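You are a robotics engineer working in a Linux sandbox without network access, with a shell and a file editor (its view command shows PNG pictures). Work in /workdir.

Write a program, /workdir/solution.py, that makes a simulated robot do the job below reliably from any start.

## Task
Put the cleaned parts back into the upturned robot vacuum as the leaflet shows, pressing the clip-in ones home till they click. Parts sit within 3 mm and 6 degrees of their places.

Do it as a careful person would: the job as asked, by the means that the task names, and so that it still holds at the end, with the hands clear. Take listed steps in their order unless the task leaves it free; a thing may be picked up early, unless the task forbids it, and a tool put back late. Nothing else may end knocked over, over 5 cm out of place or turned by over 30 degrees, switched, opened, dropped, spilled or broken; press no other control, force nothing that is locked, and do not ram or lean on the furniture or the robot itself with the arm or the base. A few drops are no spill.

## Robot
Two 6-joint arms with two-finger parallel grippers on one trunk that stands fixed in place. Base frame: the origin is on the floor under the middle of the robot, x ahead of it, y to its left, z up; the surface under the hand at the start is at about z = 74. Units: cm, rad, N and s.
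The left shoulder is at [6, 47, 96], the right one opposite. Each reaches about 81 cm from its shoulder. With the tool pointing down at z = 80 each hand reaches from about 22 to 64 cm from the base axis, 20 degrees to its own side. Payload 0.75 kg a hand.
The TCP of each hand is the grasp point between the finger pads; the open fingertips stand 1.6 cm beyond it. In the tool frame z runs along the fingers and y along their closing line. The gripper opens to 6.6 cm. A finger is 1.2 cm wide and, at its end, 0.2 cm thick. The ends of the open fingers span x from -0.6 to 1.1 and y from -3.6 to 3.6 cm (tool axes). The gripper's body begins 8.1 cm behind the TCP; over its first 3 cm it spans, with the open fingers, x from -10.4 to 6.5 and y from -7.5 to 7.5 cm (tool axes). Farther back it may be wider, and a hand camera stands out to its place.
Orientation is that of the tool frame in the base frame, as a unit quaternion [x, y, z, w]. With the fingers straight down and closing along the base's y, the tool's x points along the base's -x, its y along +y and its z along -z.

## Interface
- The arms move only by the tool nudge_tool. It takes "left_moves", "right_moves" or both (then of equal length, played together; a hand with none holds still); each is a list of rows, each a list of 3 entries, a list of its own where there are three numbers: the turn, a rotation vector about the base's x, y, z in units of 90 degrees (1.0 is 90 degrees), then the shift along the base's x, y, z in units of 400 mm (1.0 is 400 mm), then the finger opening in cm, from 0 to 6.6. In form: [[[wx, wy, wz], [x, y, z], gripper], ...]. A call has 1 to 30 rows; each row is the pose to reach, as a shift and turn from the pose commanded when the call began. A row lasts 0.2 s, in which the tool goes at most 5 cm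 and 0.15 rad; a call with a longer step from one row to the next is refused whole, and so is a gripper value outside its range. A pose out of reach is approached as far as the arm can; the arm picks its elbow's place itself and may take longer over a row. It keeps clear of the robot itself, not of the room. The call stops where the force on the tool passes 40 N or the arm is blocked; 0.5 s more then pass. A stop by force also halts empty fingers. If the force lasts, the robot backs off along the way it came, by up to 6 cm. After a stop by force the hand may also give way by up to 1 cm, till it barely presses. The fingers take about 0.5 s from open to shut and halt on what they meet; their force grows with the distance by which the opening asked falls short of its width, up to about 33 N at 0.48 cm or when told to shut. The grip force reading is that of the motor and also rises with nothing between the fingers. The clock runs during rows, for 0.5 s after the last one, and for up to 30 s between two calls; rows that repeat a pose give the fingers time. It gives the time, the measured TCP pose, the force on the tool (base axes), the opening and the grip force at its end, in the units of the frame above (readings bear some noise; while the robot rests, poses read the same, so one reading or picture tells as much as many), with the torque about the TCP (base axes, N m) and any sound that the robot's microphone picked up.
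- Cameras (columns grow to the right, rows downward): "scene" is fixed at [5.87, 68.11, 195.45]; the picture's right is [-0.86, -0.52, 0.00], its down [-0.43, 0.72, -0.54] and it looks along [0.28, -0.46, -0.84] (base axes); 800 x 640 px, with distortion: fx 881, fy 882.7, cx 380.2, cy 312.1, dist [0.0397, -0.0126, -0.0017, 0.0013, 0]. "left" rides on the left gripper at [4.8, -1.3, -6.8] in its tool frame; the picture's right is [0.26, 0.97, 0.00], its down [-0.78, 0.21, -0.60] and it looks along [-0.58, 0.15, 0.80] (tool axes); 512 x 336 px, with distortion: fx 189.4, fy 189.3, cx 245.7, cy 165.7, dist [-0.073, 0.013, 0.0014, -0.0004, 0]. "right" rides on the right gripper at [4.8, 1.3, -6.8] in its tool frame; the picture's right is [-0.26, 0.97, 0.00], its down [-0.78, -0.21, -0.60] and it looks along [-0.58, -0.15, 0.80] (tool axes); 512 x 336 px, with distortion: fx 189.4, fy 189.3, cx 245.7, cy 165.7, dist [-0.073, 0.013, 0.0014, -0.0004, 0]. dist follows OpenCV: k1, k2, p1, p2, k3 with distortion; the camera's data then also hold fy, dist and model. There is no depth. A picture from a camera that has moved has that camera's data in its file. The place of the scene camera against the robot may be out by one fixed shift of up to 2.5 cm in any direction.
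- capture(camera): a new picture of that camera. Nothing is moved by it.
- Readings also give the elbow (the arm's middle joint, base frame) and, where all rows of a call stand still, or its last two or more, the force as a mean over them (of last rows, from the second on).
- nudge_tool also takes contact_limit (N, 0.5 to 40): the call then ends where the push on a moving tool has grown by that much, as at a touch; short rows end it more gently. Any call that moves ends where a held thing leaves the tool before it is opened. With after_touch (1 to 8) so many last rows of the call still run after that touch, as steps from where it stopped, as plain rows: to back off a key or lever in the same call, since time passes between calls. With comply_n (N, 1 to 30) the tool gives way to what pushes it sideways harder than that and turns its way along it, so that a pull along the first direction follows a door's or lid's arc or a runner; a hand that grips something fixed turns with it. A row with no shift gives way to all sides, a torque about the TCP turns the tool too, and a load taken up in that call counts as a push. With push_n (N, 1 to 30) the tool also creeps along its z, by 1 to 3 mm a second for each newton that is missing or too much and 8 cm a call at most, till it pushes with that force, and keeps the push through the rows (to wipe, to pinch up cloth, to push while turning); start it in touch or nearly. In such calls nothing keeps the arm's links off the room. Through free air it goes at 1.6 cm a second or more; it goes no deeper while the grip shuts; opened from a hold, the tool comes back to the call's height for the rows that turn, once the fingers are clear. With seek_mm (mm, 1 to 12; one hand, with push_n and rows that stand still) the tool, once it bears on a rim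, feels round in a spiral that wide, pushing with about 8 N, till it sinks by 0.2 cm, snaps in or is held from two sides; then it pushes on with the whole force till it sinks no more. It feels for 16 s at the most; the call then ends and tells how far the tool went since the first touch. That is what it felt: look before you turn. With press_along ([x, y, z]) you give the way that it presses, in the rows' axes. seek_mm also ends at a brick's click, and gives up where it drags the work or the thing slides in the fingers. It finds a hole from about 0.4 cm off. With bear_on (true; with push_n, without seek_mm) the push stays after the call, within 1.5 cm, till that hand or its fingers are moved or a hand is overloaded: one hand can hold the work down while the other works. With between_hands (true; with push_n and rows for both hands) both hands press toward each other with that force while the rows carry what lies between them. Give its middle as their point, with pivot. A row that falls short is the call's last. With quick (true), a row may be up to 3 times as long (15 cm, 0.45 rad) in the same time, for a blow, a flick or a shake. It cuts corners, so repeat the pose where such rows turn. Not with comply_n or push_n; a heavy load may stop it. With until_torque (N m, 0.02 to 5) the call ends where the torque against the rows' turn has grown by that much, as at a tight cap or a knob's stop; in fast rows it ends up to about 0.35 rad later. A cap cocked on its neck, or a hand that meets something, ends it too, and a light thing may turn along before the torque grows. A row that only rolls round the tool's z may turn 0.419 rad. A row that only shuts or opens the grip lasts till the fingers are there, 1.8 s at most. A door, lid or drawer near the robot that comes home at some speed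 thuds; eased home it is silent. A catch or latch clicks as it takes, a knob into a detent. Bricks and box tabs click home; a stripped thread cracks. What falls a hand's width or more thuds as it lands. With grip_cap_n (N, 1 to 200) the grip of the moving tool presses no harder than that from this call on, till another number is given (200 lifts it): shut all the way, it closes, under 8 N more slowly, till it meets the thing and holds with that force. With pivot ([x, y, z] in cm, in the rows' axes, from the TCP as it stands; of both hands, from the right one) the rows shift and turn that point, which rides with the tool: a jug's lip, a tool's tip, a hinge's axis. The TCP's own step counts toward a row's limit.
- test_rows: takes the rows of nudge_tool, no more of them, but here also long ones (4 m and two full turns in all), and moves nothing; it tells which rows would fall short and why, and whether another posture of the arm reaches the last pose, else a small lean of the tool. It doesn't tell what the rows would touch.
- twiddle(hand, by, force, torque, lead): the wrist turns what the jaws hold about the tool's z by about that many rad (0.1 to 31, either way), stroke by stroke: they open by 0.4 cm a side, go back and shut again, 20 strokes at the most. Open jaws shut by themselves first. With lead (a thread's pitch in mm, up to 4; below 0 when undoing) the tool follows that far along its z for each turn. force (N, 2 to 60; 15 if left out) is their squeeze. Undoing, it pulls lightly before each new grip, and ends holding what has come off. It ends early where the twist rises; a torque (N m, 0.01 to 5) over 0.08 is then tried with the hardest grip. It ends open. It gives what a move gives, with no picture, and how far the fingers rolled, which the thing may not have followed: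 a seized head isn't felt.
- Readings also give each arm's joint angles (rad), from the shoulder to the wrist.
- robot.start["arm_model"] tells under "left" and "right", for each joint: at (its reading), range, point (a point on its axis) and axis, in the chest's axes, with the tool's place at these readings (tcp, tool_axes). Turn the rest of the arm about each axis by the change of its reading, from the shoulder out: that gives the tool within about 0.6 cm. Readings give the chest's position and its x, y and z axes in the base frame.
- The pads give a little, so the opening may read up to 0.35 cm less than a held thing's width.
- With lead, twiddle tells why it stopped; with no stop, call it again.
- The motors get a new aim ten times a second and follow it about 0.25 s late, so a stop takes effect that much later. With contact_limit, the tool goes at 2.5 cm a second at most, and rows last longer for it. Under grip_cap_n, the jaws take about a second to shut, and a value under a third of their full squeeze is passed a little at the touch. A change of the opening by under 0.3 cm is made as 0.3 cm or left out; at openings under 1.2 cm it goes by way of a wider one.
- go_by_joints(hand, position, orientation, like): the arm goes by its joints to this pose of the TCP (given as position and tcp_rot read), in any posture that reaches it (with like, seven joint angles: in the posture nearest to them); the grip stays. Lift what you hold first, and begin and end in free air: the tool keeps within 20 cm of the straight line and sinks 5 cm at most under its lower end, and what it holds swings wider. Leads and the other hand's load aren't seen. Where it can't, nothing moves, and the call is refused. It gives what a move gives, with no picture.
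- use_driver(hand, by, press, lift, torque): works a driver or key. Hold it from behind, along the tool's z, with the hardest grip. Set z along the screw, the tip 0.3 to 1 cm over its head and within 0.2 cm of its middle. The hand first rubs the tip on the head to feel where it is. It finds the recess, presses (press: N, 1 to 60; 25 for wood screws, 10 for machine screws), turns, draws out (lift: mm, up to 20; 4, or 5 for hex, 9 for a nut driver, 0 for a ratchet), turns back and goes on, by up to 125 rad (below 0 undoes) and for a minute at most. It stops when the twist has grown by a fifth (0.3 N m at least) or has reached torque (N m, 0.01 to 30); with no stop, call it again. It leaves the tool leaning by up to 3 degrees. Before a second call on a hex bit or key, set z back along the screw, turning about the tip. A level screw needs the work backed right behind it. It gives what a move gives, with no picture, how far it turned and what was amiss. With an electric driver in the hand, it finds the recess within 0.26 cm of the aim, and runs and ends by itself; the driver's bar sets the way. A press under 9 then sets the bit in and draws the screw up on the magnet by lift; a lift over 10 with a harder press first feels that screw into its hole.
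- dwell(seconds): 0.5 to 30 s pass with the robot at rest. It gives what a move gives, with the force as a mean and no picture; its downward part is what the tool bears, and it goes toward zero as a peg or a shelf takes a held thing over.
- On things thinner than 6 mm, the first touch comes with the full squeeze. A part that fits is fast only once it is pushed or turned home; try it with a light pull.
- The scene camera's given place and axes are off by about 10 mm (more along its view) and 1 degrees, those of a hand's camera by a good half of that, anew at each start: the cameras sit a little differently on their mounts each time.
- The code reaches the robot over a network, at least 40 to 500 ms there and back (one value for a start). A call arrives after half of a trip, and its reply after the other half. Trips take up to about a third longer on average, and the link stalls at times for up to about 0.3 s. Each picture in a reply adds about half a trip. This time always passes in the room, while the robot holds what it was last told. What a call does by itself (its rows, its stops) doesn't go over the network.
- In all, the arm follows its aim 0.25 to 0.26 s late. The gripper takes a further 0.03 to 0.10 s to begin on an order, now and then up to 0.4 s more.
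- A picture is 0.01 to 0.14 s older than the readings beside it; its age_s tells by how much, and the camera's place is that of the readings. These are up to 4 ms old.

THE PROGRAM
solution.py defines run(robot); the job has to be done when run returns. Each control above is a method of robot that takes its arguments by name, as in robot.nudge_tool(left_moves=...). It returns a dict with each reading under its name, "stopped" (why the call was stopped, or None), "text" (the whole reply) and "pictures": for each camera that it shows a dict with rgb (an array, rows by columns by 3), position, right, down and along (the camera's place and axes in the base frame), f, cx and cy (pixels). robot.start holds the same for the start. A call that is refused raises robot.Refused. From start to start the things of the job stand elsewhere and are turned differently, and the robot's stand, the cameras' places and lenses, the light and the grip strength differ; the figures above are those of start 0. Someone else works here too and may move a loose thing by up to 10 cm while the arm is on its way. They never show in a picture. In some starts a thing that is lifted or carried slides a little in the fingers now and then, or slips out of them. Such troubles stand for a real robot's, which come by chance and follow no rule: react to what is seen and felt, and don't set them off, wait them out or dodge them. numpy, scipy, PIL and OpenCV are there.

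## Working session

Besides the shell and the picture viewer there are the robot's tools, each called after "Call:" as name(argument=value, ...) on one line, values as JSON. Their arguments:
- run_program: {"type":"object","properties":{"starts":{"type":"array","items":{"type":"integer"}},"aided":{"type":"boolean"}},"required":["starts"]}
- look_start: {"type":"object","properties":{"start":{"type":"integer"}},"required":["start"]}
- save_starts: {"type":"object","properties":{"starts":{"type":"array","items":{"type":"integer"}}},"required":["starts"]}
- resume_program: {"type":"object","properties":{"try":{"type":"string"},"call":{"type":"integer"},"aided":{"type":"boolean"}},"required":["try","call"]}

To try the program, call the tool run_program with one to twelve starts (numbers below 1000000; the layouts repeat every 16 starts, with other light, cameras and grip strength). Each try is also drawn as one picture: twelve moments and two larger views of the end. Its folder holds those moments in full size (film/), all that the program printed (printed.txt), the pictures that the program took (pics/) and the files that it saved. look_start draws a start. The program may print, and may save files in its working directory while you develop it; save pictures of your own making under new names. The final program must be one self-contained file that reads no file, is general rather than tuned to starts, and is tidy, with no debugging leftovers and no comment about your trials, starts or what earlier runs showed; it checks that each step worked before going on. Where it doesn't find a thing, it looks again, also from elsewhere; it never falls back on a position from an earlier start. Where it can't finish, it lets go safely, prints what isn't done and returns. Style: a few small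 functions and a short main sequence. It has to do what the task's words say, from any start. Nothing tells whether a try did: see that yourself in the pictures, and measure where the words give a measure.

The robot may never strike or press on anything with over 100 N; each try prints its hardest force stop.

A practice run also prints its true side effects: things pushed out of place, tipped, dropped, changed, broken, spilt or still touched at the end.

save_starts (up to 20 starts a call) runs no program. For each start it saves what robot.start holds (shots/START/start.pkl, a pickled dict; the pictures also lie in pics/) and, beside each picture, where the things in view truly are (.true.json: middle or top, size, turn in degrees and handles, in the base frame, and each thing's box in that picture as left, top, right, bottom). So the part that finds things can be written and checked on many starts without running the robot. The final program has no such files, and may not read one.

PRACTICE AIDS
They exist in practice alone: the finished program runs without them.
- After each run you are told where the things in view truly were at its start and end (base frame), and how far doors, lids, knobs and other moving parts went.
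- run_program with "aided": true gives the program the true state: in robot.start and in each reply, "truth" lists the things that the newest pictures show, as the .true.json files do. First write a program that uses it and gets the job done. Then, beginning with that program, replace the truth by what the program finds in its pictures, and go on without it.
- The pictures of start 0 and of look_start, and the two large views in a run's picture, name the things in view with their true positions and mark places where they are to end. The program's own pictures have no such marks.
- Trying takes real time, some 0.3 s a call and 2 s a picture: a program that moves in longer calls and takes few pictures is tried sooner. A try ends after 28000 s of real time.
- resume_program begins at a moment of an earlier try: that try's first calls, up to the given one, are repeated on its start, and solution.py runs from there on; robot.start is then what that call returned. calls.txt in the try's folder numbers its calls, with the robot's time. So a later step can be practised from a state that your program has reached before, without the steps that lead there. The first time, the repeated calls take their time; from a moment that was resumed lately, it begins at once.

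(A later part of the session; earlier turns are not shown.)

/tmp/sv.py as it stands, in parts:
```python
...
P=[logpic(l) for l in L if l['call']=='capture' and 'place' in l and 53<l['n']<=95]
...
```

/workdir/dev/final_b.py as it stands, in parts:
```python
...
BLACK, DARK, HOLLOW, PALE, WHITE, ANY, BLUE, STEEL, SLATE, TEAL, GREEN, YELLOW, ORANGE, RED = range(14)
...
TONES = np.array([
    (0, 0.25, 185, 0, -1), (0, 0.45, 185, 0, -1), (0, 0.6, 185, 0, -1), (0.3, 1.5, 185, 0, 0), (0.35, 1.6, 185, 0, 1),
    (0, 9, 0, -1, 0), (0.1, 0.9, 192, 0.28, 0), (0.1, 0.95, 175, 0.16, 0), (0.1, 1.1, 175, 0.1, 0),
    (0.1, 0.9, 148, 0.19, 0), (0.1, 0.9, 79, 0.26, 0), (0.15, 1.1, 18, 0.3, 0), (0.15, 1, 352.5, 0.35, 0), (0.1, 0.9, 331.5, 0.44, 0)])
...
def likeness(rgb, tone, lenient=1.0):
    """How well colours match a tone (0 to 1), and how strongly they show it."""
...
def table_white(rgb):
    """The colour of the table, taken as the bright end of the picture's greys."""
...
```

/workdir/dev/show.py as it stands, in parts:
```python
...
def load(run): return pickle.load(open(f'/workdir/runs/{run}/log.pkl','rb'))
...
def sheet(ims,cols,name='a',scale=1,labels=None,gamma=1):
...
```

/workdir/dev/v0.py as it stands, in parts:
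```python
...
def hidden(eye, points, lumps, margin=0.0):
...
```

Call:
run_program(starts=[128,129,131,132,133,134,135,136,137,138,139,140])

```text
start 128: the program ran to its end; ended at 1598 s after 1144 calls; force stops 0; side effects: none; picture: runs/029_start128/film.png
truly, at the start (base frame, cm): robot vacuum middle [42.3, -1.5, 77.9], turned -87.0 degrees; battery pack middle [31.6, 22.7, 75.0], turned -61.0 degrees; brush roller middle [31.4, -32.2, 75.4], turned -92.0 degrees; brush roller middle [37.0, -26.5, 75.4], turned -90.0 degrees; foam filter middle [67.3, -42.0, 74.6], turned 9.0 degrees; pleated filter middle [31.6, -52.1, 74.7], turned -48.0 degrees; battery cover middle [49.2, 39.7, 74.5], turned -89.0 degrees; drive wheel unit middle [52.5, 19.6, 76.7], turned -85.0 degrees; drive wheel unit middle [41.8, 22.1, 75.6], turned 86.0 degrees; swivel caster middle [39.1, 34.2, 75.7], turned 125.0 degrees; side brush middle [57.6, 28.0, 74.8], turned 88.0 degrees; side brush middle [55.7, 40.5, 74.8], turned -92.0 degrees; roller guard middle [49.2, -28.8, 75.2], turned -79.0 degrees; dust cassette middle [72.2, -25.0, 76.0], turned 137.0 degrees; cassette lid middle [45.6, -49.5, 74.5], turned 121.0 degrees
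truly, at the end (base frame, cm): robot vacuum middle [41.9, -1.9, 77.9], turned -89.0 degrees; brush roller middle [40.8, -2.0, 80.2], turned -89.0 degrees; brush roller middle [44.1, -1.9, 80.2], turned -89.0 degrees; battery cover middle [34.9, -2.1, 80.9], turned 91.0 degrees; drive wheel unit middle [42.2, 9.4, 80.8], turned 91.0 degrees; drive wheel unit middle [42.7, -13.3, 80.8], turned 91.0 degrees; swivel caster middle [29.5, -2.2, 81.3], turned 92.0 degrees; side brush middle [32.1, 6.8, 81.9], turned -89.0 degrees; side brush middle [32.5, -11.2, 81.9], turned 93.0 degrees; roller guard middle [42.4, -1.9, 81.5], turned -89.0 degrees; dust cassette middle [51.2, -1.7, 79.4], turned -89.0 degrees; cassette lid middle [51.2, -1.7, 81.3], turned 91.0 degrees
the side brush is not in its bay

start 129: the program ran to its end; ended at 1906 s after 1171 calls; force stops 0; side effects: none; picture: runs/029_start129/film.png
truly, at the start (base frame, cm): robot vacuum middle [46.2, -8.4, 77.9], turned -89.0 degrees; battery pack middle [41.3, 14.5, 75.0], turned -124.0 degrees; brush roller middle [28.1, -36.5, 75.4], turned 105.0 degrees; brush roller middle [34.8, -33.7, 75.4], turned -86.0 degrees; foam filter middle [35.3, -52.6, 74.6], turned 18.0 degrees; pleated filter middle [47.0, -52.6, 74.7], turned -41.0 degrees; battery cover middle [32.7, 38.8, 74.5], turned 10.0 degrees; drive wheel unit middle [42.0, 25.1, 75.6], turned -141.0 degrees; drive wheel unit middle [47.6, 38.8, 75.6], turned -31.0 degrees; swivel caster middle [32.8, 27.9, 75.7], turned -37.0 degrees; side brush middle [56.2, 17.3, 74.8], turned 81.0 degrees; side brush middle [56.1, 36.4, 74.8], turned 50.0 degrees; roller guard middle [43.9, -35.9, 75.2], turned -101.0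 degrees; dust cassette middle [62.6, -32.1, 76.0], turned -157.0 degrees; cassette lid middle [57.5, -51.2, 74.5], turned 109.0 degrees
truly, at the end (base frame, cm): robot vacuum middle [46.3, -8.2, 77.9], turned -88.0 degrees; brush roller middle [45.2, -8.1, 80.2], turned -88.0 degrees; brush roller middle [48.4, -8.2, 80.2], turned -88.0 degrees; battery cover middle [39.3, -8.4, 80.9], turned 92.0 degrees; drive wheel unit middle [47.1, -19.5, 80.8], turned -88.0 degrees; drive wheel unit middle [46.5, 3.2, 80.8], turned -88.0 degrees; swivel caster middle [33.9, -8.5, 81.3], turned 91.0 degrees; side brush middle [36.5, 0.6, 81.9], turned 92.0 degrees; side brush middle [37.0, -17.4, 81.9], turned -89.0 degrees; roller guard middle [46.8, -8.1, 81.5], turned 91.0 degrees; dust cassette middle [55.6, -7.9, 79.4], turned -88.0 degrees; cassette lid middle [55.6, -7.9, 81.3], turned -88.0 degrees
the side brush does not go into its place

start 131: the program ran to its end; ended at 1621 s after 1167 calls; force stops 0; side effects: none; picture: runs/029_start131/film.png
truly, at the start (base frame, cm): robot vacuum middle [40.8, -12.5, 77.9], turned -90.0 degrees; battery pack middle [29.5, 9.7, 75.0], turned -57.0 degrees; brush roller middle [23.2, -37.3, 75.4], turned 95.0 degrees; brush roller middle [29.6, -42.2, 75.4], turned -91.0 degrees; foam filter middle [23.6, -49.1, 74.6], turned 78.0 degrees; pleated filter middle [26.7, -60.6, 74.7], turned -123.0 degrees; battery cover middle [39.5, 38.1, 74.5], turned 119.0 degrees; drive wheel unit middle [40.3, 13.3, 75.6], turned 126.0 degrees; drive wheel unit middle [26.3, 22.4, 75.6], turned -131.0 degrees; swivel caster middle [22.0, 7.4, 75.7], turned -42.0 degrees; side brush middle [51.4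, 9.1, 74.8], turned -61.0 degrees; side brush middle [53.4, 26.9, 74.8], turned 80.0 degrees; roller guard middle [42.7, -43.7, 75.2], turned -98.0 degrees; dust cassette middle [57.3, -43.4, 76.0], turned 150.0 degrees; cassette lid middle [46.4, -60.3, 74.5], turned -31.0 degrees; leaflet middle [69.8, 17.1, 87.3], turned -89.0 degrees
truly, at the end (base frame, cm): robot vacuum middle [40.8, -12.5, 77.9], turned -90.0 degrees; brush roller middle [39.7, -12.6, 80.2], turned -90.0 degrees; brush roller middle [42.9, -12.5, 80.2], turned -90.0 degrees; battery cover middle [33.8, -12.5, 80.9], turned -90.0 degrees; drive wheel unit middle [41.2, -1.3, 80.8], turned -90.0 degrees; drive wheel unit middle [41.4, -23.8, 80.7], turned 90.0 degrees; swivel caster middle [28.4, -12.6, 81.3], turned -88.0 degrees; side brush middle [31.3, -21.6, 81.9], turned -90.0 degrees; side brush middle [31.2, -3.6, 81.9], turned 90.0 degrees; roller guard middle [41.3, -12.5, 81.5], turned 90.0 degrees; dust cassette middle [50.1, -12.5, 79.4], turned -90.0 degrees; cassette lid middle [50.1, -12.5, 81.3], turned 90.0 degrees
the fingers met something above the red roller

start 132: the program ran to its end; ended at 1675 s after 1184 calls; force stops 0; side effects: none; picture: runs/029_start132/film.png
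truly, at the start (base frame, cm): robot vacuum middle [51.6, -6.6, 77.9], turned -91.0 degrees; battery pack middle [43.9, 37.4, 75.0], turned 65.0 degrees; brush roller middle [31.8, -25.3, 75.4], turned 85.0 degrees; brush roller middle [43.9, -51.4, 75.4], turned -175.0 degrees; foam filter middle [33.7, -41.1, 74.6], turned 162.0 degrees; pleated filter middle [36.5, -58.2, 74.7], turned -156.0 degrees; battery cover middle [62.6, 29.0, 74.5], turned -150.0 degrees; drive wheel unit middle [51.4, 18.5, 75.6], turned -163.0 degrees; drive wheel unit middle [38.4, 22.1, 75.6], turned 79.0 degrees; swivel caster middle [35.4, 38.9, 75.7], turned 8.0 degrees; side brush middle [60.8, 18.4, 74.8], turned -49.0 degrees; side brush middle [51.6, 37.4, 74.8], turned 86.0 degrees; roller guard middle [44.6, -34.7, 75.2], turned -101.0 degrees; dust cassette middle [76.5, -26.5, 76.0], turned -19.0 degrees; cassette lid middle [64.1, -50.5, 74.5], turned -32.0 degrees
truly, at the end (base frame, cm): robot vacuum middle [49.7, -9.3, 77.9], turned -100.0 degrees; brush roller middle [48.5, -9.2, 80.2], turned -100.0 degrees; brush roller middle [51.8, -9.6, 80.2], turned -99.0 degrees; battery cover middle [42.8, -8.2, 80.9], turned 80.0 degrees; drive wheel unit middle [52.0, 1.7, 80.8], turned 80.0 degrees; drive wheel unit middle [48.3, -20.6, 80.8], turned 80.0 degrees; swivel caster middle [37.5, -7.3, 81.3], turned 82.0 degrees; side brush middle [38.7, -16.6, 81.9], turned 80.0 degrees; side brush middle [41.7, 1.1, 81.9], turned 80.0 degrees; roller guard middle [50.2, -9.4, 81.5], turned 80.0 degrees; dust cassette middle [58.9, -10.9, 79.4], turned -100.0 degrees; cassette lid middle [58.9, -10.9, 81.3], turned 80.0 degrees

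start 133: the program ran to its end; ended at 1702 s after 1156 calls; force stops 0; side effects: none; picture: runs/029_start133/film.png
truly, at the start (base frame, cm): robot vacuum middle [47.3, -1.1, 77.9], turned -85.0 degrees; battery pack middle [46.4, 26.2, 75.0], turned -170.0 degrees; brush roller middle [35.1, -30.5, 75.4], turned -88.0 degrees; brush roller middle [41.4, -30.4, 75.4], turned -97.0 degrees; foam filter middle [34.0, -49.7, 74.6], turned 77.0 degrees; pleated filter middle [41.9, -46.5, 74.7], turned 122.0 degrees; battery cover middle [35.8, 31.9, 74.5], turned 6.0 degrees; drive wheel unit middle [56.2, 36.0, 75.6], turned 5.0 degrees; drive wheel unit middle [30.9, 44.0, 75.6], turned 146.0 degrees; swivel caster middle [52.6, 20.2, 75.7], turned -162.0 degrees; side brush middle [59.4, 24.3, 74.8], turned 93.0 degrees; side brush middle [54.9, 46.0, 74.8], turned -175.0 degrees; roller guard middle [51.7, -30.7, 75.2], turned -93.0 degrees; dust cassette middle [67.3, -26.3, 76.0], turned -56.0 degrees; cassette lid middle [63.3, -43.6, 74.5], turned 83.0 degrees
truly, at the end (base frame, cm): robot vacuum middle [45.7, -3.7, 77.9], turned -94.0 degrees; brush roller middle [44.6, -3.5, 80.2], turned -94.0 degrees; brush roller middle [47.8, -3.8, 80.2], turned -94.0 degrees; battery cover middle [38.7, -3.2, 80.9], turned 86.0 degrees; drive wheel unit middle [45.4, -15.0, 80.7], turned 87.0 degrees; drive wheel unit middle [46.9, 7.6, 80.8], turned -94.0 degrees; swivel caster middle [33.3, -2.9, 81.3], turned 83.0 degrees; side brush middle [35.5, -12.0, 81.9], turned 86.0 degrees; side brush middle [36.7, 5.9, 81.9], turned 86.0 degrees; roller guard middle [46.2, -3.7, 81.5], turned -94.0 degrees; dust cassette middle [54.9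, -4.3, 79.4], turned -94.0 degrees; cassette lid middle [54.9, -4.3, 81.3], turned 86.0 degrees

start 134: the program ran to its end; ended at 2067 s after 1150 calls; force stops 0; side effects: none; picture: runs/029_start134/film.png
truly, at the start (base frame, cm): robot vacuum middle [39.0, 3.4, 77.9], turned -84.0 degrees; battery pack middle [23.6, 41.4, 75.0], turned 85.0 degrees; brush roller middle [23.8, -23.5, 75.4], turned -99.0 degrees; brush roller middle [31.1, -24.2, 75.4], turned -96.0 degrees; foam filter middle [38.7, -43.6, 74.6], turned -73.0 degrees; pleated filter middle [24.0, -37.6, 74.7], turned -5.0 degrees; battery cover middle [49.8, 48.8, 74.5], turned 30.0 degrees; drive wheel unit middle [26.1, 29.1, 75.6], turned -159.0 degrees; drive wheel unit middle [36.4, 27.1, 76.7], turned -62.0 degrees; swivel caster middle [36.5, 36.1, 75.7], turned 13.0 degrees; side brush middle [46.7, 32.6, 74.8], turned -138.0 degrees; side brush middle [56.1, 34.0, 74.8], turned 92.0 degrees; roller guard middle [39.7, -26.6, 75.2], turned -85.0 degrees; dust cassette middle [64.7, -14.1, 76.0], turned 39.0 degrees; cassette lid middle [68.3, -28.3, 74.5], turned 77.0 degrees
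truly, at the end (base frame, cm): robot vacuum middle [39.0, 3.4, 77.9], turned -84.0 degrees; brush roller middle [37.9, 3.3, 80.2], turned -83.0 degrees; brush roller middle [41.1, 3.7, 80.2], turned -83.0 degrees; battery cover middle [32.0, 2.6, 80.9], turned -84.0 degrees; drive wheel unit middle [40.8, -7.8, 80.8], turned 96.0 degrees; drive wheel unit middle [38.2, 14.7, 80.7], turned 97.0 degrees; swivel caster middle [26.7, 2.0, 81.3], turned -84.0 degrees; side brush middle [28.5, 11.3, 81.9], turned 95.0 degrees; side brush middle [30.5, -6.6, 81.9], turned 96.0 degrees; roller guard middle [39.5, 3.5, 81.5], turned 96.0 degrees; dust cassette middle [48.2, 4.5, 79.4], turned -83.0 degrees; cassette lid middle [48.2, 4.5, 81.3], turned 97.0 degrees; leaflet middle [69.5, 31.4, 87.3], turned -90.0 degrees
the fingers met something above the battery pack
a part is no longer in the fingers
a part is no longer in the fingers

start 135: the program ran to its end; ended at 1586 s after 1033 calls; force stops 0; side effects: none; picture: runs/029_start135/film.png
truly, at the start (base frame, cm): robot vacuum middle [45.1, -7.0, 77.9], turned -90.0 degrees; battery pack middle [52.4, 26.0, 75.0], turned 15.0 degrees; brush roller middle [28.9, -37.0, 75.4], turned 90.0 degrees; brush roller middle [34.5, -33.5, 75.4], turned -95.0 degrees; foam filter middle [44.7, -53.7, 74.6], turned 50.0 degrees; pleated filter middle [55.2, -54.0, 74.7], turned 168.0 degrees; battery cover middle [42.0, 40.6, 74.5], turned 10.0 degrees; drive wheel unit middle [40.5, 13.2, 76.7], turned -64.0 degrees; drive wheel unit middle [42.5, 22.2, 75.6], turned -1.0 degrees; swivel caster middle [34.6, 29.9, 75.7], turned -131.0 degrees; side brush middle [55.1, 18.3, 74.8], turned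 -22.0 degrees; side brush middle [52.7, 37.3, 74.8], turned 51.0 degrees; roller guard middle [46.2, -39.0, 75.2], turned -98.0 degrees; dust cassette middle [69.7, -24.8, 76.0], turned -68.0 degrees; cassette lid middle [68.5, -47.2, 74.5], turned -62.0 degrees; leaflet middle [73.3, 18.8, 87.3], turned -94.0 degrees
truly, at the end (base frame, cm): robot vacuum middle [44.8, -6.8, 77.9], turned -89.0 degrees; brush roller middle [43.6, -6.9, 80.2], turned -90.0 degrees; brush roller middle [47.0, -6.9, 80.2], turned -89.0 degrees; battery cover middle [37.8, -6.9, 80.9], turned 90.0 degrees; drive wheel unit middle [45.2, 4.5, 80.7], turned -90.0 degrees; drive wheel unit middle [45.4, -18.2, 80.8], turned -89.0 degrees; swivel caster middle [32.4, -6.9, 81.3], turned 88.0 degrees; side brush middle [35.3, -15.9, 81.9], turned -90.0 degrees; side brush middle [35.1, 2.1, 81.9], turned -91.0 degrees; roller guard middle [45.3, -6.8, 81.5], turned -89.0 degrees; dust cassette middle [54.1, -6.7, 79.4], turned -89.0 degrees; cassette lid middle [54.1, -6.7, 81.3], turned 90.0 degrees

start 136: the program ran to its end; ended at 1678 s after 1103 calls; force stops 0; side effects: none; picture: runs/029_start136/film.png
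truly, at the start (base frame, cm): robot vacuum middle [37.7, -6.6, 77.9], turned -88.0 degrees; battery pack middle [31.3, 15.5, 75.0], turned 50.0 degrees; brush roller middle [31.9, -26.3, 75.4], turned 5.0 degrees; brush roller middle [67.1, -25.9, 75.4], turned 94.0 degrees; foam filter middle [43.7, -27.1, 74.6], turned -96.0 degrees; pleated filter middle [35.3, -56.3, 74.7], turned -97.0 degrees; battery cover middle [38.1, 43.3, 74.5], turned 84.0 degrees; drive wheel unit middle [26.4, 39.6, 75.6], turned -101.0 degrees; drive wheel unit middle [43.1, 18.3, 75.6], turned -91.0 degrees; swivel caster middle [34.5, 28.3, 75.7], turned -134.0 degrees; side brush middle [52.6, 26.2, 74.8], turned 63.0 degrees; side brush middle [52.6, 37.4, 74.8], turned -107.0 degrees; roller guard middle [28.9, -39.3, 75.2], turned 170.0 degrees; dust cassette middle [52.0, -34.3, 76.0], turned -94.0 degrees; cassette lid middle [51.0, -46.7, 74.5], turned -171.0 degrees; leaflet middle [68.6, 24.1, 87.3], turned -91.0 degrees
truly, at the end (base frame, cm): robot vacuum middle [37.4, -6.6, 77.9], turned -88.0 degrees; brush roller middle [36.2, -6.7, 80.2], turned -88.0 degrees; brush roller middle [39.5, -6.5, 80.2], turned -88.0 degrees; battery cover middle [30.4, -6.8, 80.9], turned -89.0 degrees; drive wheel unit middle [37.5, 4.7, 80.8], turned 92.0 degrees; drive wheel unit middle [38.2, -17.9, 80.7], turned 92.0 degrees; swivel caster middle [25.0, -6.9, 81.3], turned 90.0 degrees; side brush middle [27.5, 2.1, 81.9], turned -89.0 degrees; side brush middle [28.0, -15.9, 81.9], turned -87.0 degrees; roller guard middle [37.9, -6.6, 81.5], turned -88.0 degrees; dust cassette middle [46.7, -6.3, 79.4], turned -88.0 degrees; cassette lid middle [46.7, -6.3, 81.3], turned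 -89.0 degrees

start 137: the program ran to its end; ended at 1955 s after 1398 calls; force stops 0; side effects: none; picture: runs/029_start137/film.png
truly, at the start (base frame, cm): robot vacuum middle [50.4, -7.6, 77.9], turned -90.0 degrees; battery pack middle [53.5, 24.0, 75.0], turned 128.0 degrees; brush roller middle [31.4, -26.4, 75.4], turned -91.0 degrees; brush roller middle [38.5, -32.1, 75.4], turned -97.0 degrees; foam filter middle [36.7, -44.8, 74.6], turned -177.0 degrees; pleated filter middle [38.7, -59.9, 74.7], turned -75.0 degrees; battery cover middle [46.1, 35.9, 74.5], turned 118.0 degrees; drive wheel unit middle [62.3, 40.2, 75.6], turned 83.0 degrees; drive wheel unit middle [37.5, 28.8, 75.6], turned 177.0 degrees; swivel caster middle [38.8, 21.2, 75.7], turned 10.0 degrees; side brush middle [58.8, 14.8, 74.8], turned 172.0 degrees; side brush middle [60.5, 28.3, 74.8], turned 94.0 degrees; roller guard middle [68.5, -32.3, 75.2], turned -163.0 degrees; dust cassette middle [49.8, -54.4, 76.0], turned 13.0 degrees; cassette lid middle [62.0, -44.4, 74.5], turned 16.0 degrees
truly, at the end (base frame, cm): robot vacuum middle [48.3, -10.0, 77.9], turned -99.0 degrees; brush roller middle [47.1, -9.9, 80.2], turned -99.0 degrees; brush roller middle [50.4, -10.3, 80.2], turned -99.0 degrees; battery cover middle [41.4, -8.9, 80.9], turned -99.0 degrees; drive wheel unit middle [50.5, 1.1, 80.7], turned -99.0 degrees; drive wheel unit middle [47.1, -21.3, 80.8], turned -99.0 degrees; swivel caster middle [36.0, -8.1, 81.3], turned -102.0 degrees; side brush middle [37.5, -17.5, 81.9], turned 80.0 degrees; side brush middle [40.1, 0.3, 81.9], turned 82.0 degrees; roller guard middle [48.8, -10.1, 81.5], turned -99.0 degrees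; dust cassette middle [57.5, -11.4, 79.4], turned -99.0 degrees; cassette lid middle [57.5, -11.4, 81.3], turned 81.0 degrees
a part is no longer in the fingers
the side brush does not go into its place

start 138: the program ran to its end; ended at 1676 s after 1138 calls; force stops 0; side effects: none; picture: runs/029_start138/film.png
truly, at the start (base frame, cm): robot vacuum middle [40.3, -12.0, 77.9], turned -85.0 degrees; battery pack middle [26.7, 11.1, 75.0], turned -82.0 degrees; brush roller middle [24.2, -50.6, 75.4], turned 70.0 degrees; brush roller middle [31.2, -47.0, 75.4], turned -90.0 degrees; foam filter middle [25.7, -65.9, 74.6], turned 160.0 degrees; pleated filter middle [38.3, -60.2, 74.7], turned -85.0 degrees; battery cover middle [34.8, 21.0, 74.5], turned 162.0 degrees; drive wheel unit middle [49.5, 12.3, 75.6], turned -160.0 degrees; drive wheel unit middle [28.3, 32.4, 75.6], turned -50.0 degrees; swivel caster middle [41.7, 8.8, 75.7], turned -85.0 degrees; side brush middle [21.6, 11.7, 74.8], turned -90.0 degrees; side brush middle [47.3, 37.7, 74.8], turned -38.0 degrees; roller guard middle [41.6, -43.2, 75.2], turned -114.0 degrees; dust cassette middle [61.9, -44.0, 76.0], turned 39.0 degrees; cassette lid middle [53.0, -60.9, 74.5], turned -164.0 degrees; leaflet middle [69.0, 17.0, 87.3], turned -90.0 degrees
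truly, at the end (base frame, cm): robot vacuum middle [40.7, -11.5, 77.9], turned -83.0 degrees; brush roller middle [39.6, -11.6, 80.2], turned -83.0 degrees; brush roller middle [42.8, -11.3, 80.2], turned -83.0 degrees; battery cover middle [33.8, -12.4, 80.9], turned -83.0 degrees; drive wheel unit middle [39.9, -0.2, 80.7], turned -83.0 degrees; drive wheel unit middle [42.5, -22.7, 80.7], turned 97.0 degrees; swivel caster middle [28.4, -13.0, 81.3], turned -82.0 degrees; side brush middle [32.2, -21.6, 81.9], turned 97.0 degrees; side brush middle [30.1, -3.7, 81.9], turned 96.0 degrees; roller guard middle [41.2, -11.5, 81.5], turned 97.0 degrees; dust cassette middle [50.0, -10.4, 79.4], turned -83.0 degrees; cassette lid middle [50.0, -10.4, 81.3], turned -83.0 degrees

start 139: the program ran to its end; ended at 1607 s after 1040 calls; force stops 0; side effects: none; picture: runs/029_start139/film.png
truly, at the start (base frame, cm): robot vacuum middle [39.9, -8.6, 77.9], turned -91.0 degrees; battery pack middle [37.9, 33.7, 75.0], turned 22.0 degrees; brush roller middle [23.7, -33.6, 75.4], turned 93.0 degrees; brush roller middle [30.0, -35.0, 75.4], turned -101.0 degrees; foam filter middle [37.7, -56.4, 74.6], turned 125.0 degrees; pleated filter middle [24.1, -56.7, 74.7], turned 124.0 degrees; battery cover middle [26.5, 31.2, 74.5], turned 67.0 degrees; drive wheel unit middle [36.8, 19.4, 75.6], turned 38.0 degrees; drive wheel unit middle [54.5, 36.7, 75.6], turned 175.0 degrees; swivel caster middle [36.3, 43.3, 75.7], turned 48.0 degrees; side brush middle [29.1, 17.5, 74.8], turned -85.0 degrees; side brush middle [53.4, 25.4, 74.8], turned -68.0 degrees; roller guard middle [39.9, -38.5, 75.2], turned -93.0 degrees; dust cassette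 middle [65.5, -18.5, 76.0], turned -151.0 degrees; cassette lid middle [56.5, -35.8, 74.5], turned -145.0 degrees; leaflet middle [69.9, 18.7, 87.3], turned -89.0 degrees
truly, at the end (base frame, cm): robot vacuum middle [40.0, -8.4, 77.9], turned -91.0 degrees; brush roller middle [38.9, -8.4, 80.2], turned -91.0 degrees; brush roller middle [42.2, -8.4, 80.2], turned -91.0 degrees; battery cover middle [33.0, -8.3, 80.9], turned 89.0 degrees; drive wheel unit middle [40.3, -19.8, 80.8], turned 90.0 degrees; drive wheel unit middle [40.6, 2.9, 80.8], turned -91.0 degrees; swivel caster middle [27.6, -8.3, 81.3], turned -91.0 degrees; side brush middle [30.5, 0.7, 81.9], turned 90.0 degrees; side brush middle [30.3, -17.3, 81.9], turned -91.0 degrees; roller guard middle [40.5, -8.4, 81.5], turned 89.0 degrees; dust cassette middle [49.3, -8.6, 79.4], turned -91.0 degrees; cassette lid middle [49.4, -8.5, 81.5], turned -91.0 degrees
a part is no longer in the fingers

start 140: the program ran to its end; ended at 2120 s after 1259 calls; force stops 0; side effects: none; picture: runs/029_start140/film.png
truly, at the start (base frame, cm): robot vacuum middle [48.5, -10.4, 77.9], turned -90.0 degrees; battery pack middle [35.8, 9.8, 75.0], turned 11.0 degrees; brush roller middle [32.7, -40.5, 75.4], turned -87.0 degrees; brush roller middle [39.3, -43.3, 75.4], turned -91.0 degrees; foam filter middle [45.5, -56.7, 74.6], turned -83.0 degrees; pleated filter middle [42.3, -66.7, 74.7], turned 74.0 degrees; battery cover middle [36.1, 23.2, 74.5], turned -163.0 degrees; drive wheel unit middle [47.2, 35.1, 75.6], turned 112.0 degrees; drive wheel unit middle [51.3, 11.3, 75.6], turned -48.0 degrees; swivel caster middle [54.3, 24.9, 75.7], turned 4.0 degrees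; side brush middle [62.9, 15.0, 74.8], turned -170.0 degrees; side brush middle [61.3, 22.9, 74.8], turned 125.0 degrees; roller guard middle [49.2, -40.1, 75.2], turned -72.0 degrees; dust cassette middle [60.3, -35.6, 76.0], turned -85.0 degrees; cassette lid middle [71.9, -58.5, 74.5], turned 62.0 degrees
truly, at the end (base frame, cm): robot vacuum middle [48.6, -10.2, 77.9], turned -89.0 degrees; brush roller middle [47.4, -10.3, 80.2], turned -89.0 degrees; brush roller middle [50.7, -10.1, 80.2], turned -89.0 degrees; battery cover middle [41.6, -10.3, 80.9], turned -90.0 degrees; drive wheel unit middle [49.3, -21.5, 80.7], turned -89.0 degrees; drive wheel unit middle [48.9, 1.1, 80.8], turned 91.0 degrees; swivel caster middle [36.2, -10.4, 81.3], turned -88.0 degrees; side brush middle [38.9, -1.4, 81.9], turned 90.0 degrees; side brush middle [39.1, -19.4, 81.9], turned -89.0 degrees; roller guard middle [49.1, -10.2, 81.5], turned -89.0 degrees; dust cassette middle [57.9, -10.1, 79.4], turned -89.0 degrees; cassette lid middle [57.9, -10.1, 81.3], turned 91.0 degrees
the cassette lid does not go into its place
```

```bash
cd /workdir; cat > dev/ends_029.txt <<'E'
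128: robot vacuum middle [41.9, -1.9, 77.9], turned -89.0 degrees; brush roller middle [40.8, -2.0, 80.2], turned -89.0 degrees; brush roller middle [44.1, -1.9, 80.2], turned -89.0 degrees; battery cover middle [34.9, -2.1, 80.9], turned 91.0 degrees; drive wheel unit middle [42.2, 9.4, 80.8], turned 91.0 degrees; drive wheel unit middle [42.7, -13.3, 80.8], turned 91.0 degrees; swivel caster middle [29.5, -2.2, 81.3], turned 92.0 degrees; side brush middle [32.1, 6.8, 81.9], turned -89.0 degrees; side brush middle [32.5, -11.2, 81.9], turned 93.0 degrees; roller guard middle [42.4, -1.9, 81.5], turned -89.0 degrees; dust cassette middle [51.2, -1.7, 79.4], turned -89.0 degrees; cassette lid middle [51.2, -1.7, 81.3], turned 91.0 degrees
129: robot vacuum middle [46.3, -8.2, 77.9], turned -88.0 degrees; brush roller middle [45.2, -8.1, 80.2], turned -88.0 degrees; brush roller middle [48.4, -8.2, 80.2], turned -88.0 degrees; battery cover middle [39.3, -8.4, 80.9], turned 92.0 degrees; drive wheel unit middle [47.1, -19.5, 80.8], turned -88.0 degrees; drive wheel unit middle [46.5, 3.2, 80.8], turned -88.0 degrees; swivel caster middle [33.9, -8.5, 81.3], turned 91.0 degrees; side brush middle [36.5, 0.6, 81.9], turned 92.0 degrees; side brush middle [37.0, -17.4, 81.9], turned -89.0 degrees; roller guard middle [46.8, -8.1, 81.5], turned 91.0 degrees; dust cassette middle [55.6, -7.9, 79.4], turned -88.0 degrees; cassette lid middle [55.6, -7.9, 81.3], turned -88.0 degrees
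131: robot vacuum middle [40.8, -12.5, 77.9], turned -90.0 degrees; brush roller middle [39.7, -12.6, 80.2], turned -90.0 degrees; brush roller middle [42.9, -12.5, 80.2], turned -90.0 degrees; battery cover middle [33.8, -12.5, 80.9], turned -90.0 degrees; drive wheel unit middle [41.2, -1.3, 80.8], turned -90.0 degrees; drive wheel unit middle [41.4, -23.8, 80.7], turned 90.0 degrees; swivel caster middle [28.4, -12.6, 81.3], turned -88.0 degrees; side brush middle [31.3, -21.6, 81.9], turned -90.0 degrees; side brush middle [31.2, -3.6, 81.9], turned 90.0 degrees; roller guard middle [41.3, -12.5, 81.5], turned 90.0 degrees; dust cassette middle [50.1, -12.5, 79.4], turned -90.0 degrees; cassette lid middle [50.1, -12.5, 81.3], turned 90.0 degrees
132: robot vacuum middle [49.7, -9.3, 77.9], turned -100.0 degrees; brush roller middle [48.5, -9.2, 80.2], turned -100.0 degrees; brush roller middle [51.8, -9.6, 80.2], turned -99.0 degrees; battery cover middle [42.8, -8.2, 80.9], turned 80.0 degrees; drive wheel unit middle [52.0, 1.7, 80.8], turned 80.0 degrees; drive wheel unit middle [48.3, -20.6, 80.8], turned 80.0 degrees; swivel caster middle [37.5, -7.3, 81.3], turned 82.0 degrees; side brush middle [38.7, -16.6, 81.9], turned 80.0 degrees; side brush middle [41.7, 1.1, 81.9], turned 80.0 degrees; roller guard middle [50.2, -9.4, 81.5], turned 80.0 degrees; dust cassette middle [58.9, -10.9, 79.4], turned -100.0 degrees; cassette lid middle [58.9, -10.9, 81.3], turned 80.0 degrees
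133: robot vacuum middle [45.7, -3.7, 77.9], turned -94.0 degrees; brush roller middle [44.6, -3.5, 80.2], turned -94.0 degrees; brush roller middle [47.8, -3.8, 80.2], turned -94.0 degrees; battery cover middle [38.7, -3.2, 80.9], turned 86.0 degrees; drive wheel unit middle [45.4, -15.0, 80.7], turned 87.0 degrees; drive wheel unit middle [46.9, 7.6, 80.8], turned -94.0 degrees; swivel caster middle [33.3, -2.9, 81.3], turned 83.0 degrees; side brush middle [35.5, -12.0, 81.9], turned 86.0 degrees; side brush middle [36.7, 5.9, 81.9], turned 86.0 degrees; roller guard middle [46.2, -3.7, 81.5], turned -94.0 degrees; dust cassette middle [54.9, -4.3, 79.4], turned -94.0 degrees; cassette lid middle [54.9, -4.3, 81.3], turned 86.0 degrees
134: robot vacuum middle [39.0, 3.4, 77.9], turned -84.0 degrees; brush roller middle [37.9, 3.3, 80.2], turned -83.0 degrees; brush roller middle [41.1, 3.7, 80.2], turned -83.0 degrees; battery cover middle [32.0, 2.6, 80.9], turned -84.0 degrees; drive wheel unit middle [40.8, -7.8, 80.8], turned 96.0 degrees; drive wheel unit middle [38.2, 14.7, 80.7], turned 97.0 degrees; swivel caster middle [26.7, 2.0, 81.3], turned -84.0 degrees; side brush middle [28.5, 11.3, 81.9], turned 95.0 degrees; side brush middle [30.5, -6.6, 81.9], turned 96.0 degrees; roller guard middle [39.5, 3.5, 81.5], turned 96.0 degrees; dust cassette middle [48.2, 4.5, 79.4], turned -83.0 degrees; cassette lid middle [48.2, 4.5, 81.3], turned 97.0 degrees
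135: robot vacuum middle [44.8, -6.8, 77.9], turned -89.0 degrees; brush roller middle [43.6, -6.9, 80.2], turned -90.0 degrees; brush roller middle [47.0, -6.9, 80.2], turned -89.0 degrees; battery cover middle [37.8, -6.9, 80.9], turned 90.0 degrees; drive wheel unit middle [45.2, 4.5, 80.7], turned -90.0 degrees; drive wheel unit middle [45.4, -18.2, 80.8], turned -89.0 degrees; swivel caster middle [32.4, -6.9, 81.3], turned 88.0 degrees; side brush middle [35.3, -15.9, 81.9], turned -90.0 degrees; side brush middle [35.1, 2.1, 81.9], turned -91.0 degrees; roller guard middle [45.3, -6.8, 81.5], turned -89.0 degrees; dust cassette middle [54.1, -6.7, 79.4], turned -89.0 degrees; cassette lid middle [54.1, -6.7, 81.3], turned 90.0 degrees
136: robot vacuum middle [37.4, -6.6, 77.9], turned -88.0 degrees; brush roller middle [36.2, -6.7, 80.2], turned -88.0 degrees; brush roller middle [39.5, -6.5, 80.2], turned -88.0 degrees; battery cover middle [30.4, -6.8, 80.9], turned -89.0 degrees; drive wheel unit middle [37.5, 4.7, 80.8], turned 92.0 degrees; drive wheel unit middle [38.2, -17.9, 80.7], turned 92.0 degrees; swivel caster middle [25.0, -6.9, 81.3], turned 90.0 degrees; side brush middle [27.5, 2.1, 81.9], turned -89.0 degrees; side brush middle [28.0, -15.9, 81.9], turned -87.0 degrees; roller guard middle [37.9, -6.6, 81.5], turned -88.0 degrees; dust cassette middle [46.7, -6.3, 79.4], turned -88.0 degrees; cassette lid middle [46.7, -6.3, 81.3], turned -89.0 degrees
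137: robot vacuum middle [48.3, -10.0, 77.9], turned -99.0 degrees; brush roller middle [47.1, -9.9, 80.2], turned -99.0 degrees; brush roller middle [50.4, -10.3, 80.2], turned -99.0 degrees; battery cover middle [41.4, -8.9, 80.9], turned -99.0 degrees; drive wheel unit middle [50.5, 1.1, 80.7], turned -99.0 degrees; drive wheel unit middle [47.1, -21.3, 80.8], turned -99.0 degrees; swivel caster middle [36.0, -8.1, 81.3], turned -102.0 degrees; side brush middle [37.5, -17.5, 81.9], turned 80.0 degrees; side brush middle [40.1, 0.3, 81.9], turned 82.0 degrees; roller guard middle [48.8, -10.1, 81.5], turned -99.0 degrees; dust cassette middle [57.5, -11.4, 79.4], turned -99.0 degrees; cassette lid middle [57.5, -11.4, 81.3], turned 81.0 degrees
138: robot vacuum middle [40.7, -11.5, 77.9], turned -83.0 degrees; brush roller middle [39.6, -11.6, 80.2], turned -83.0 degrees; brush roller middle [42.8, -11.3, 80.2], turned -83.0 degrees; battery cover middle [33.8, -12.4, 80.9], turned -83.0 degrees; drive wheel unit middle [39.9, -0.2, 80.7], turned -83.0 degrees; drive wheel unit middle [42.5, -22.7, 80.7], turned 97.0 degrees; swivel caster middle [28.4, -13.0, 81.3], turned -82.0 degrees; side brush middle [32.2, -21.6, 81.9], turned 97.0 degrees; side brush middle [30.1, -3.7, 81.9], turned 96.0 degrees; roller guard middle [41.2, -11.5, 81.5], turned 97.0 degrees; dust cassette middle [50.0, -10.4, 79.4], turned -83.0 degrees; cassette lid middle [50.0, -10.4, 81.3], turned -83.0 degrees
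139: robot vacuum middle [40.0, -8.4, 77.9], turned -91.0 degrees; brush roller middle [38.9, -8.4, 80.2], turned -91.0 degrees; brush roller middle [42.2, -8.4, 80.2], turned -91.0 degrees; battery cover middle [33.0, -8.3, 80.9], turned 89.0 degrees; drive wheel unit middle [40.3, -19.8, 80.8], turned 90.0 degrees; drive wheel unit middle [40.6, 2.9, 80.8], turned -91.0 degrees; swivel caster middle [27.6, -8.3, 81.3], turned -91.0 degrees; side brush middle [30.5, 0.7, 81.9], turned 90.0 degrees; side brush middle [30.3, -17.3, 81.9], turned -91.0 degrees; roller guard middle [40.5, -8.4, 81.5], turned 89.0 degrees; dust cassette middle [49.3, -8.6, 79.4], turned -91.0 degrees; cassette lid middle [49.4, -8.5, 81.5], turned -91.0 degrees
140: robot vacuum middle [48.6, -10.2, 77.9], turned -89.0 degrees; brush roller middle [47.4, -10.3, 80.2], turned -89.0 degrees; brush roller middle [50.7, -10.1, 80.2], turned -89.0 degrees; battery cover middle [41.6, -10.3, 80.9], turned -90.0 degrees; drive wheel unit middle [49.3, -21.5, 80.7], turned -89.0 degrees; drive wheel unit middle [48.9, 1.1, 80.8], turned 91.0 degrees; swivel caster middle [36.2, -10.4, 81.3], turned -88.0 degrees; side brush middle [38.9, -1.4, 81.9], turned 90.0 degrees; side brush middle [39.1, -19.4, 81.9], turned -89.0 degrees; roller guard middle [49.1, -10.2, 81.5], turned -89.0 degrees; dust cassette middle [57.9, -10.1, 79.4], turned -89.0 degrees; cassette lid middle [57.9, -10.1, 81.3], turned 91.0 degrees
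E
python3 dev/judge.py < dev/ends_029.txt; python3 dev/ends.py 029; cat dev/judge.py dev/ends.py; head -5 runs/029_start134/calls.txt | cut -c1-250; ls runs/029_start134/pics | wc -l; ls runs/029_start134/pics | head -4
```

```text
128: 11 parts; worst xy 0.17 (side brush) z 0.10 (drive wheel unit) turn 2 (side brush)
129: 11 parts; worst xy 0.23 (side brush) z 0.10 (drive wheel unit) turn 1 (side brush)
131: 11 parts; worst xy 0.21 (side brush) z 0.10 (drive wheel unit) turn 0 (brush roller)
132: 11 parts; worst xy 0.17 (side brush) z 0.10 (drive wheel unit) turn 1 (brush roller)
133: 11 parts; worst xy 0.13 (brush roller) z 0.10 (drive wheel unit) turn 1 (drive wheel unit)
134: 11 parts; worst xy 0.19 (side brush) z 0.10 (drive wheel unit) turn 1 (brush roller)
135: 11 parts; worst xy 0.16 (brush roller) z 0.10 (drive wheel unit) turn 2 (side brush)
136: 11 parts; worst xy 0.13 (swivel caster) z 0.10 (drive wheel unit) turn 1 (battery cover)
137: 11 parts; worst xy 0.21 (side brush) z 0.10 (drive wheel unit) turn 1 (side brush)
138: 11 parts; worst xy 0.12 (side brush) z 0.05 (side brush) turn 1 (side brush)
139: 11 parts; worst xy 0.15 (side brush) z 0.20 (cassette lid) turn 1 (drive wheel unit)
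140: 11 parts; worst xy 0.15 (side brush) z 0.10 (drive wheel unit) turn 1 (battery cover)
import re,sys,numpy as np
SEAT={'brush roller':[(0,2.11,80.2),(0,-1.15,80.2)],'battery cover':[(0,-7.01,80.9)],'drive wheel unit':[(11.3,.48,80.7),(-11.3,.48,80.7)],'swivel caster':[(0,-12.4,81.25)],
'side brush':[(9.02,-9.69,81.85),(-9.02,-9.69,81.85)],'roller guard':[(0,.48,81.45)],'dust cassette':[(0,9.28,79.45)],'cassette lid':[(0,9.28,81.3)],'battery pack':[(0,-7.01,79.2)]}
for line in sys.stdin:
    it=[(n.strip(),np.array(eval(c)),float(a)) for n,c,a in re.findall(r'([a-z ]+) middle (\[[^\]]*\]), turned (-?[\d.]+)',line)]
    if not it: continue
    v=[i for i in it if i[0]=='robot vacuum'][0]; a=np.radians(v[2]); R=np.array([[np.cos(a),np.sin(a)],[-np.sin(a),np.cos(a)]]); out=[]
    for n,c,y in it:
        if n in SEAT:
            p=np.r_[R@(c-v[1])[:2],c[2]]; d=min((p-s for s in SEAT[n]),key=np.linalg.norm); t=(y-v[2]+90)%180-90
            out.append((np.linalg.norm(d[:2]),abs(d[2]),0 if 'caster' in n else abs(t),n))
        elif n not in('robot vacuum','leaflet'): out.append((99,99,99,n))
    print(line[:4],len(out),'parts; worst xy %.2f (%s) z %.2f (%s) turn %.0f (%s)'%sum(((lambda m:(m[k],m[3]))(max(out,key=lambda o:o[k])) for k in range(3)),()))
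import sys,glob,cv2,numpy as np
ims=[]
for d in sorted(glob.glob('/workdir/runs/%s_*'%sys.argv[1])):
    f=sorted(glob.glob(d+'/film/*.png')); row=[]
    for k in (-1,):
        im=cv2.imread(f[k]); im=cv2.resize(im[60:400,180:620],(528,408)); cv2.putText(im,d.split('_')[-1],(5,20),0,.7,(0,0,255),2); ims.append(im)
while len(ims)%3: ims.append(ims[0]*0)
cv2.imwrite('/workdir/pics/a.png',np.vstack([np.hstack(ims[i:i+3]) for i in range(0,len(ims),3)]))
1 1.4 s nudge_tool
2 1.8 s capture
3 3.7 s nudge_tool
4 4.2 s capture
5 5.9 s nudge_tool
278
000_left.json
000_left.png
000_right.json
000_right.png
```

View /workdir/pics/a.png

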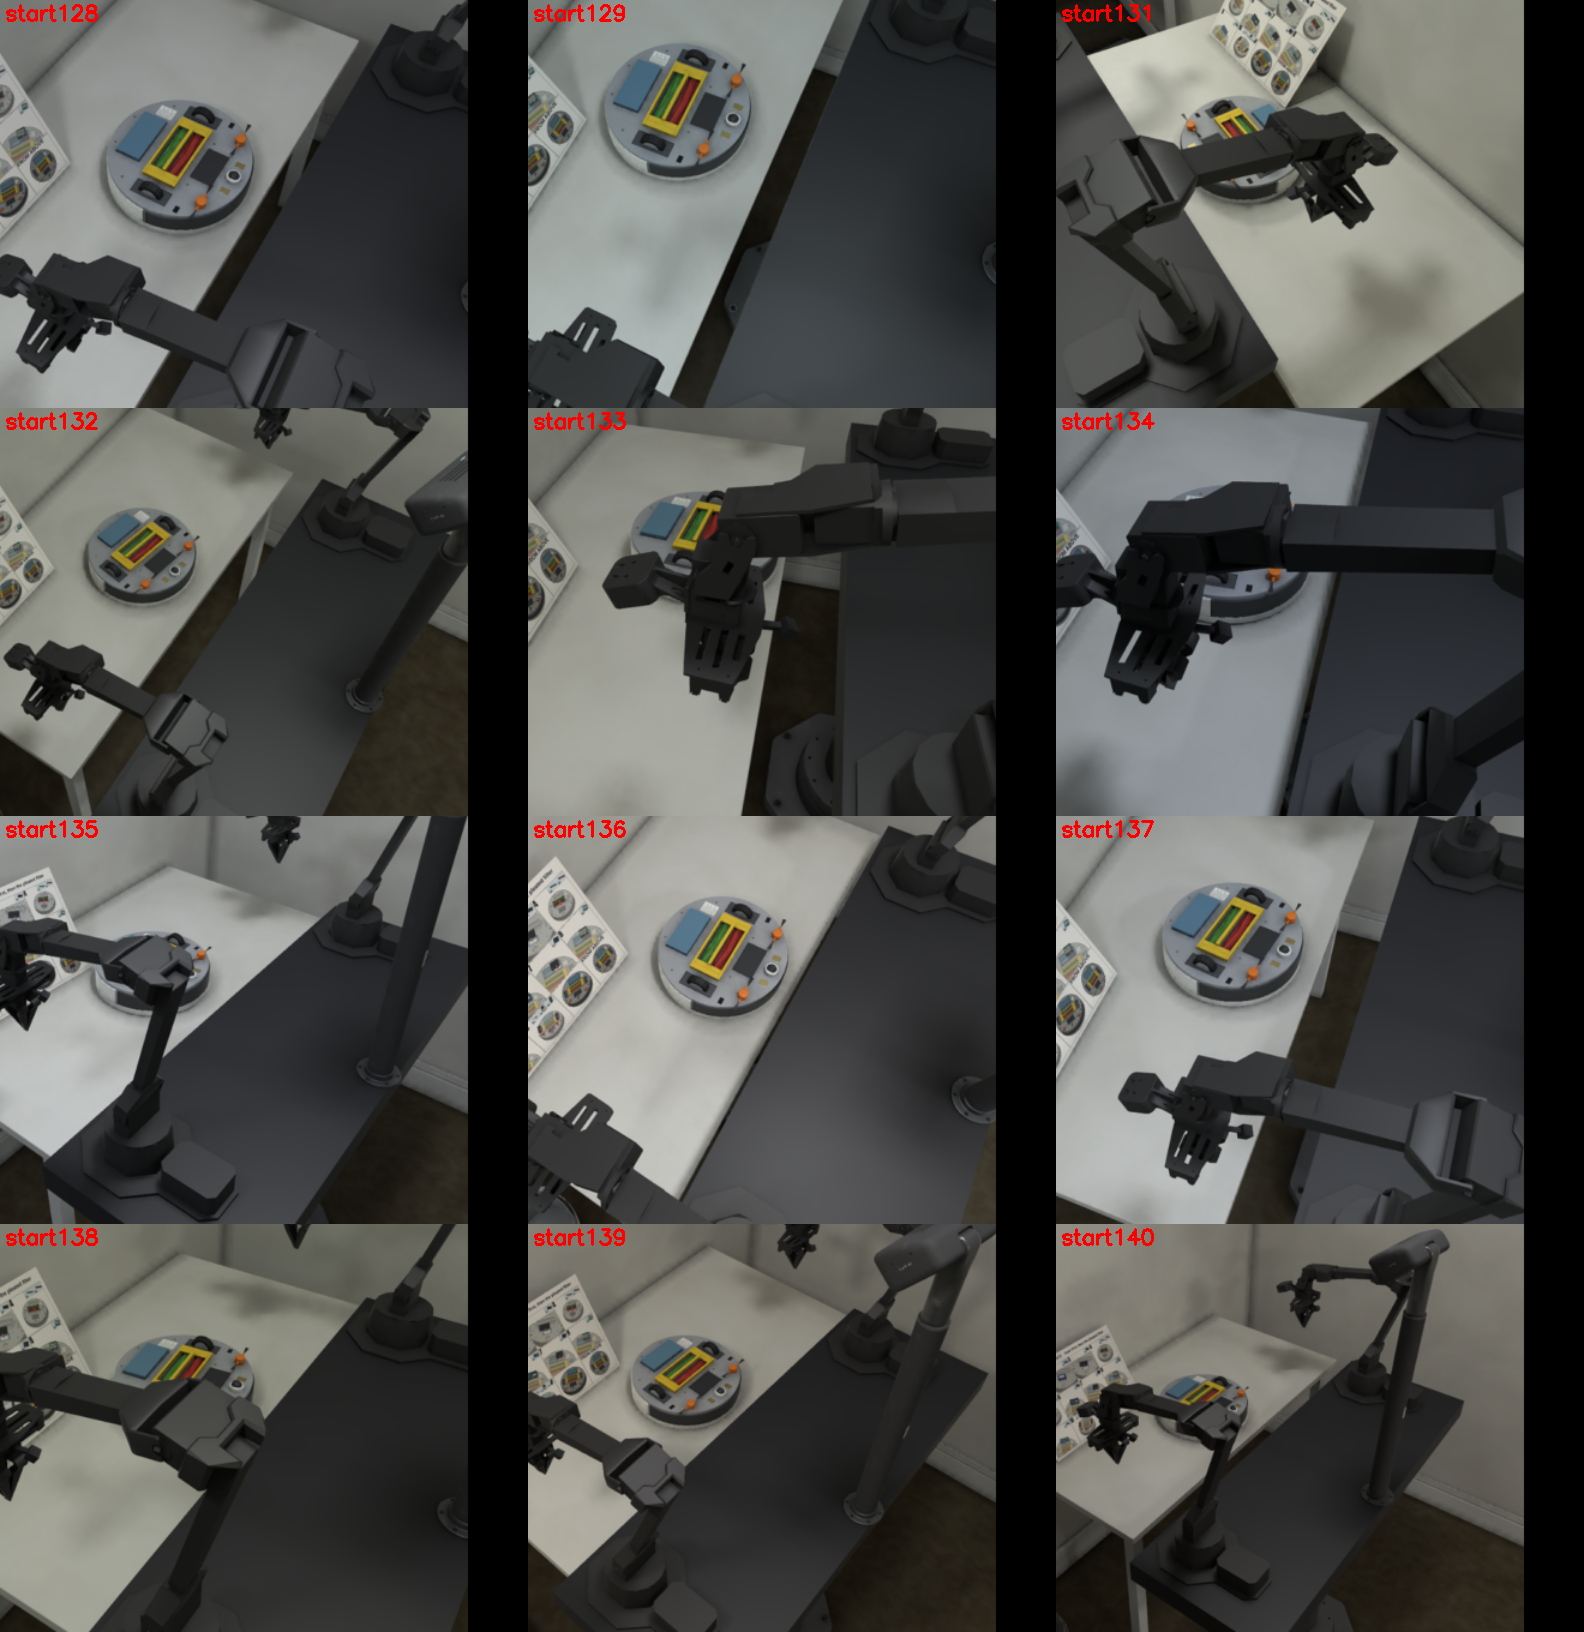

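```bash
cd /workdir/dev; ls ../runs/029_start134/pics | sed -n 5,14p; cat ../runs/029_start134/pics/$(ls ../runs/029_start134/pics | grep json | sed -n 60p) | head -c 700; echo; cat ../runs/029_start134/printed.txt; sed -n 1,3p show.py; grep -n "def sheet" -A12 show.py; awk '{print $4,$5,$6,$7,$8,$9,$10}' ../runs/029_start134/calls.txt | sort | uniq -c
```

```text
000_scene.json
000_scene.png
002_left.json
002_left.png
004_left.json
004_left.png
007_left.json
007_left.png
011_right.json
011_right.png
{"position": [26.8, 15.46, 90.38], "right": [0.9419, 0.3342, 0.0352], "down": [0.2613, -0.7943, 0.5485], "along": [0.2112, -0.5074, -0.8355], "f": 189.4, "cx": 245.7, "cy": 165.7, "fy": 189.3, "dist": [-0.073, 0.013, 0.0014, -0.0004, 0], "model": "radial", "age_s": 0.087}
the fingers met something above the battery pack
a part is no longer in the fingers
a part is no longer in the fingers
import cv2,numpy as np,pickle
def load(run): return pickle.load(open(f'/workdir/runs/{run}/log.pkl','rb'))
def shots(L): return [l for l in L if l['kind']=='shot']
5:def sheet(ims,cols,name='a',scale=1,labels=None,gamma=1):
6-    out=[]
7-    for k,i in enumerate(ims):
8-        i=np.ascontiguousarray(i[:,:,::-1]) if i.ndim==3 else cv2.cvtColor(i,cv2.COLOR_GRAY2BGR)
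9-        if gamma!=1: i=(255*(i/255.)**gamma).astype(np.uint8)
10-        if scale!=1: i=cv2.resize(i,None,fx=scale,fy=scale,interpolation=cv2.INTER_CUBIC if scale>1 else cv2.INTER_AREA)
11-        cv2.putText(i,str(labels[k] if labels is not None else k),(4,16),0,0.55,(0,255,255),1,cv2.LINE_AA); out.append(i)
12-    h=max(i.shape[0] for i in out); w=max(i.shape[1] for i in out)
13-    out=[cv2.copyMakeBorder(i,0,h-i.shape[0],0,w-i.shape[1],0) for i in out]
14-    while len(out)%cols: out.append(out[0]*0)
15-    cv2.imwrite(f'/workdir/pics/{name}.png',np.vstack([np.hstack(out[i:i+cols]) for i in range(0,len(out),cols)]))
    136 capture      
   1014 nudge_tool      
```

```bash
cd /workdir/dev; cat > hidden.py <<'E'
# hidden.py RUN : for each try, the last close pictures of the battery and of the pleated filter
from lib import *
import json,re
def pics(d):
    for f in sorted(glob.glob(d+'/pics/*.json'),key=lambda f:int(os.path.basename(f).split('_')[0])):
        if 'scene' in f or 'true' in f: continue
        j=json.load(open(f)); j['rgb']=cv2.imread(f[:-4]+'png')[:,:,::-1]; yield int(os.path.basename(f).split('_')[0]),j
if __name__=='__main__':
    rows={BLUE:[],TEAL:[]}; lab=[]
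    for d in sorted(glob.glob('/workdir/runs/%s_*'%sys.argv[1])):
        last={}; P=list(pics(d)); white=np.percentile([table_white(j['rgb']) for _,j in P[:25]],65,axis=0)
        for n,j in P:
            if j['position'][2]>95: continue
            rgb=j['rgb'][40:240,140:380]/white
            for tone in rows:
                m=likeness(np.float32(rgb),TONES[tone],0.8)[0]>0.6
                if m.sum()>(500 if tone==BLUE else 250) and (tone==TEAL or n<330): last[tone]=(n,j['rgb'])
        for tone in rows: rows[tone].append(last.get(tone,(0,P[0][1]['rgb'])))
        lab.append(d.split('start')[-1])
    for tone,name in ((BLUE,'a'),(TEAL,'b')):
        sheet([im[:280,60:460] for n,im in rows[tone]],4,name,scale=1.2,labels=['%s n%d'%(l,n) for l,(n,_) in zip(lab,rows[tone])],gamma=.75)
E
python3 hidden.py 029
```

```text
(no output)
```

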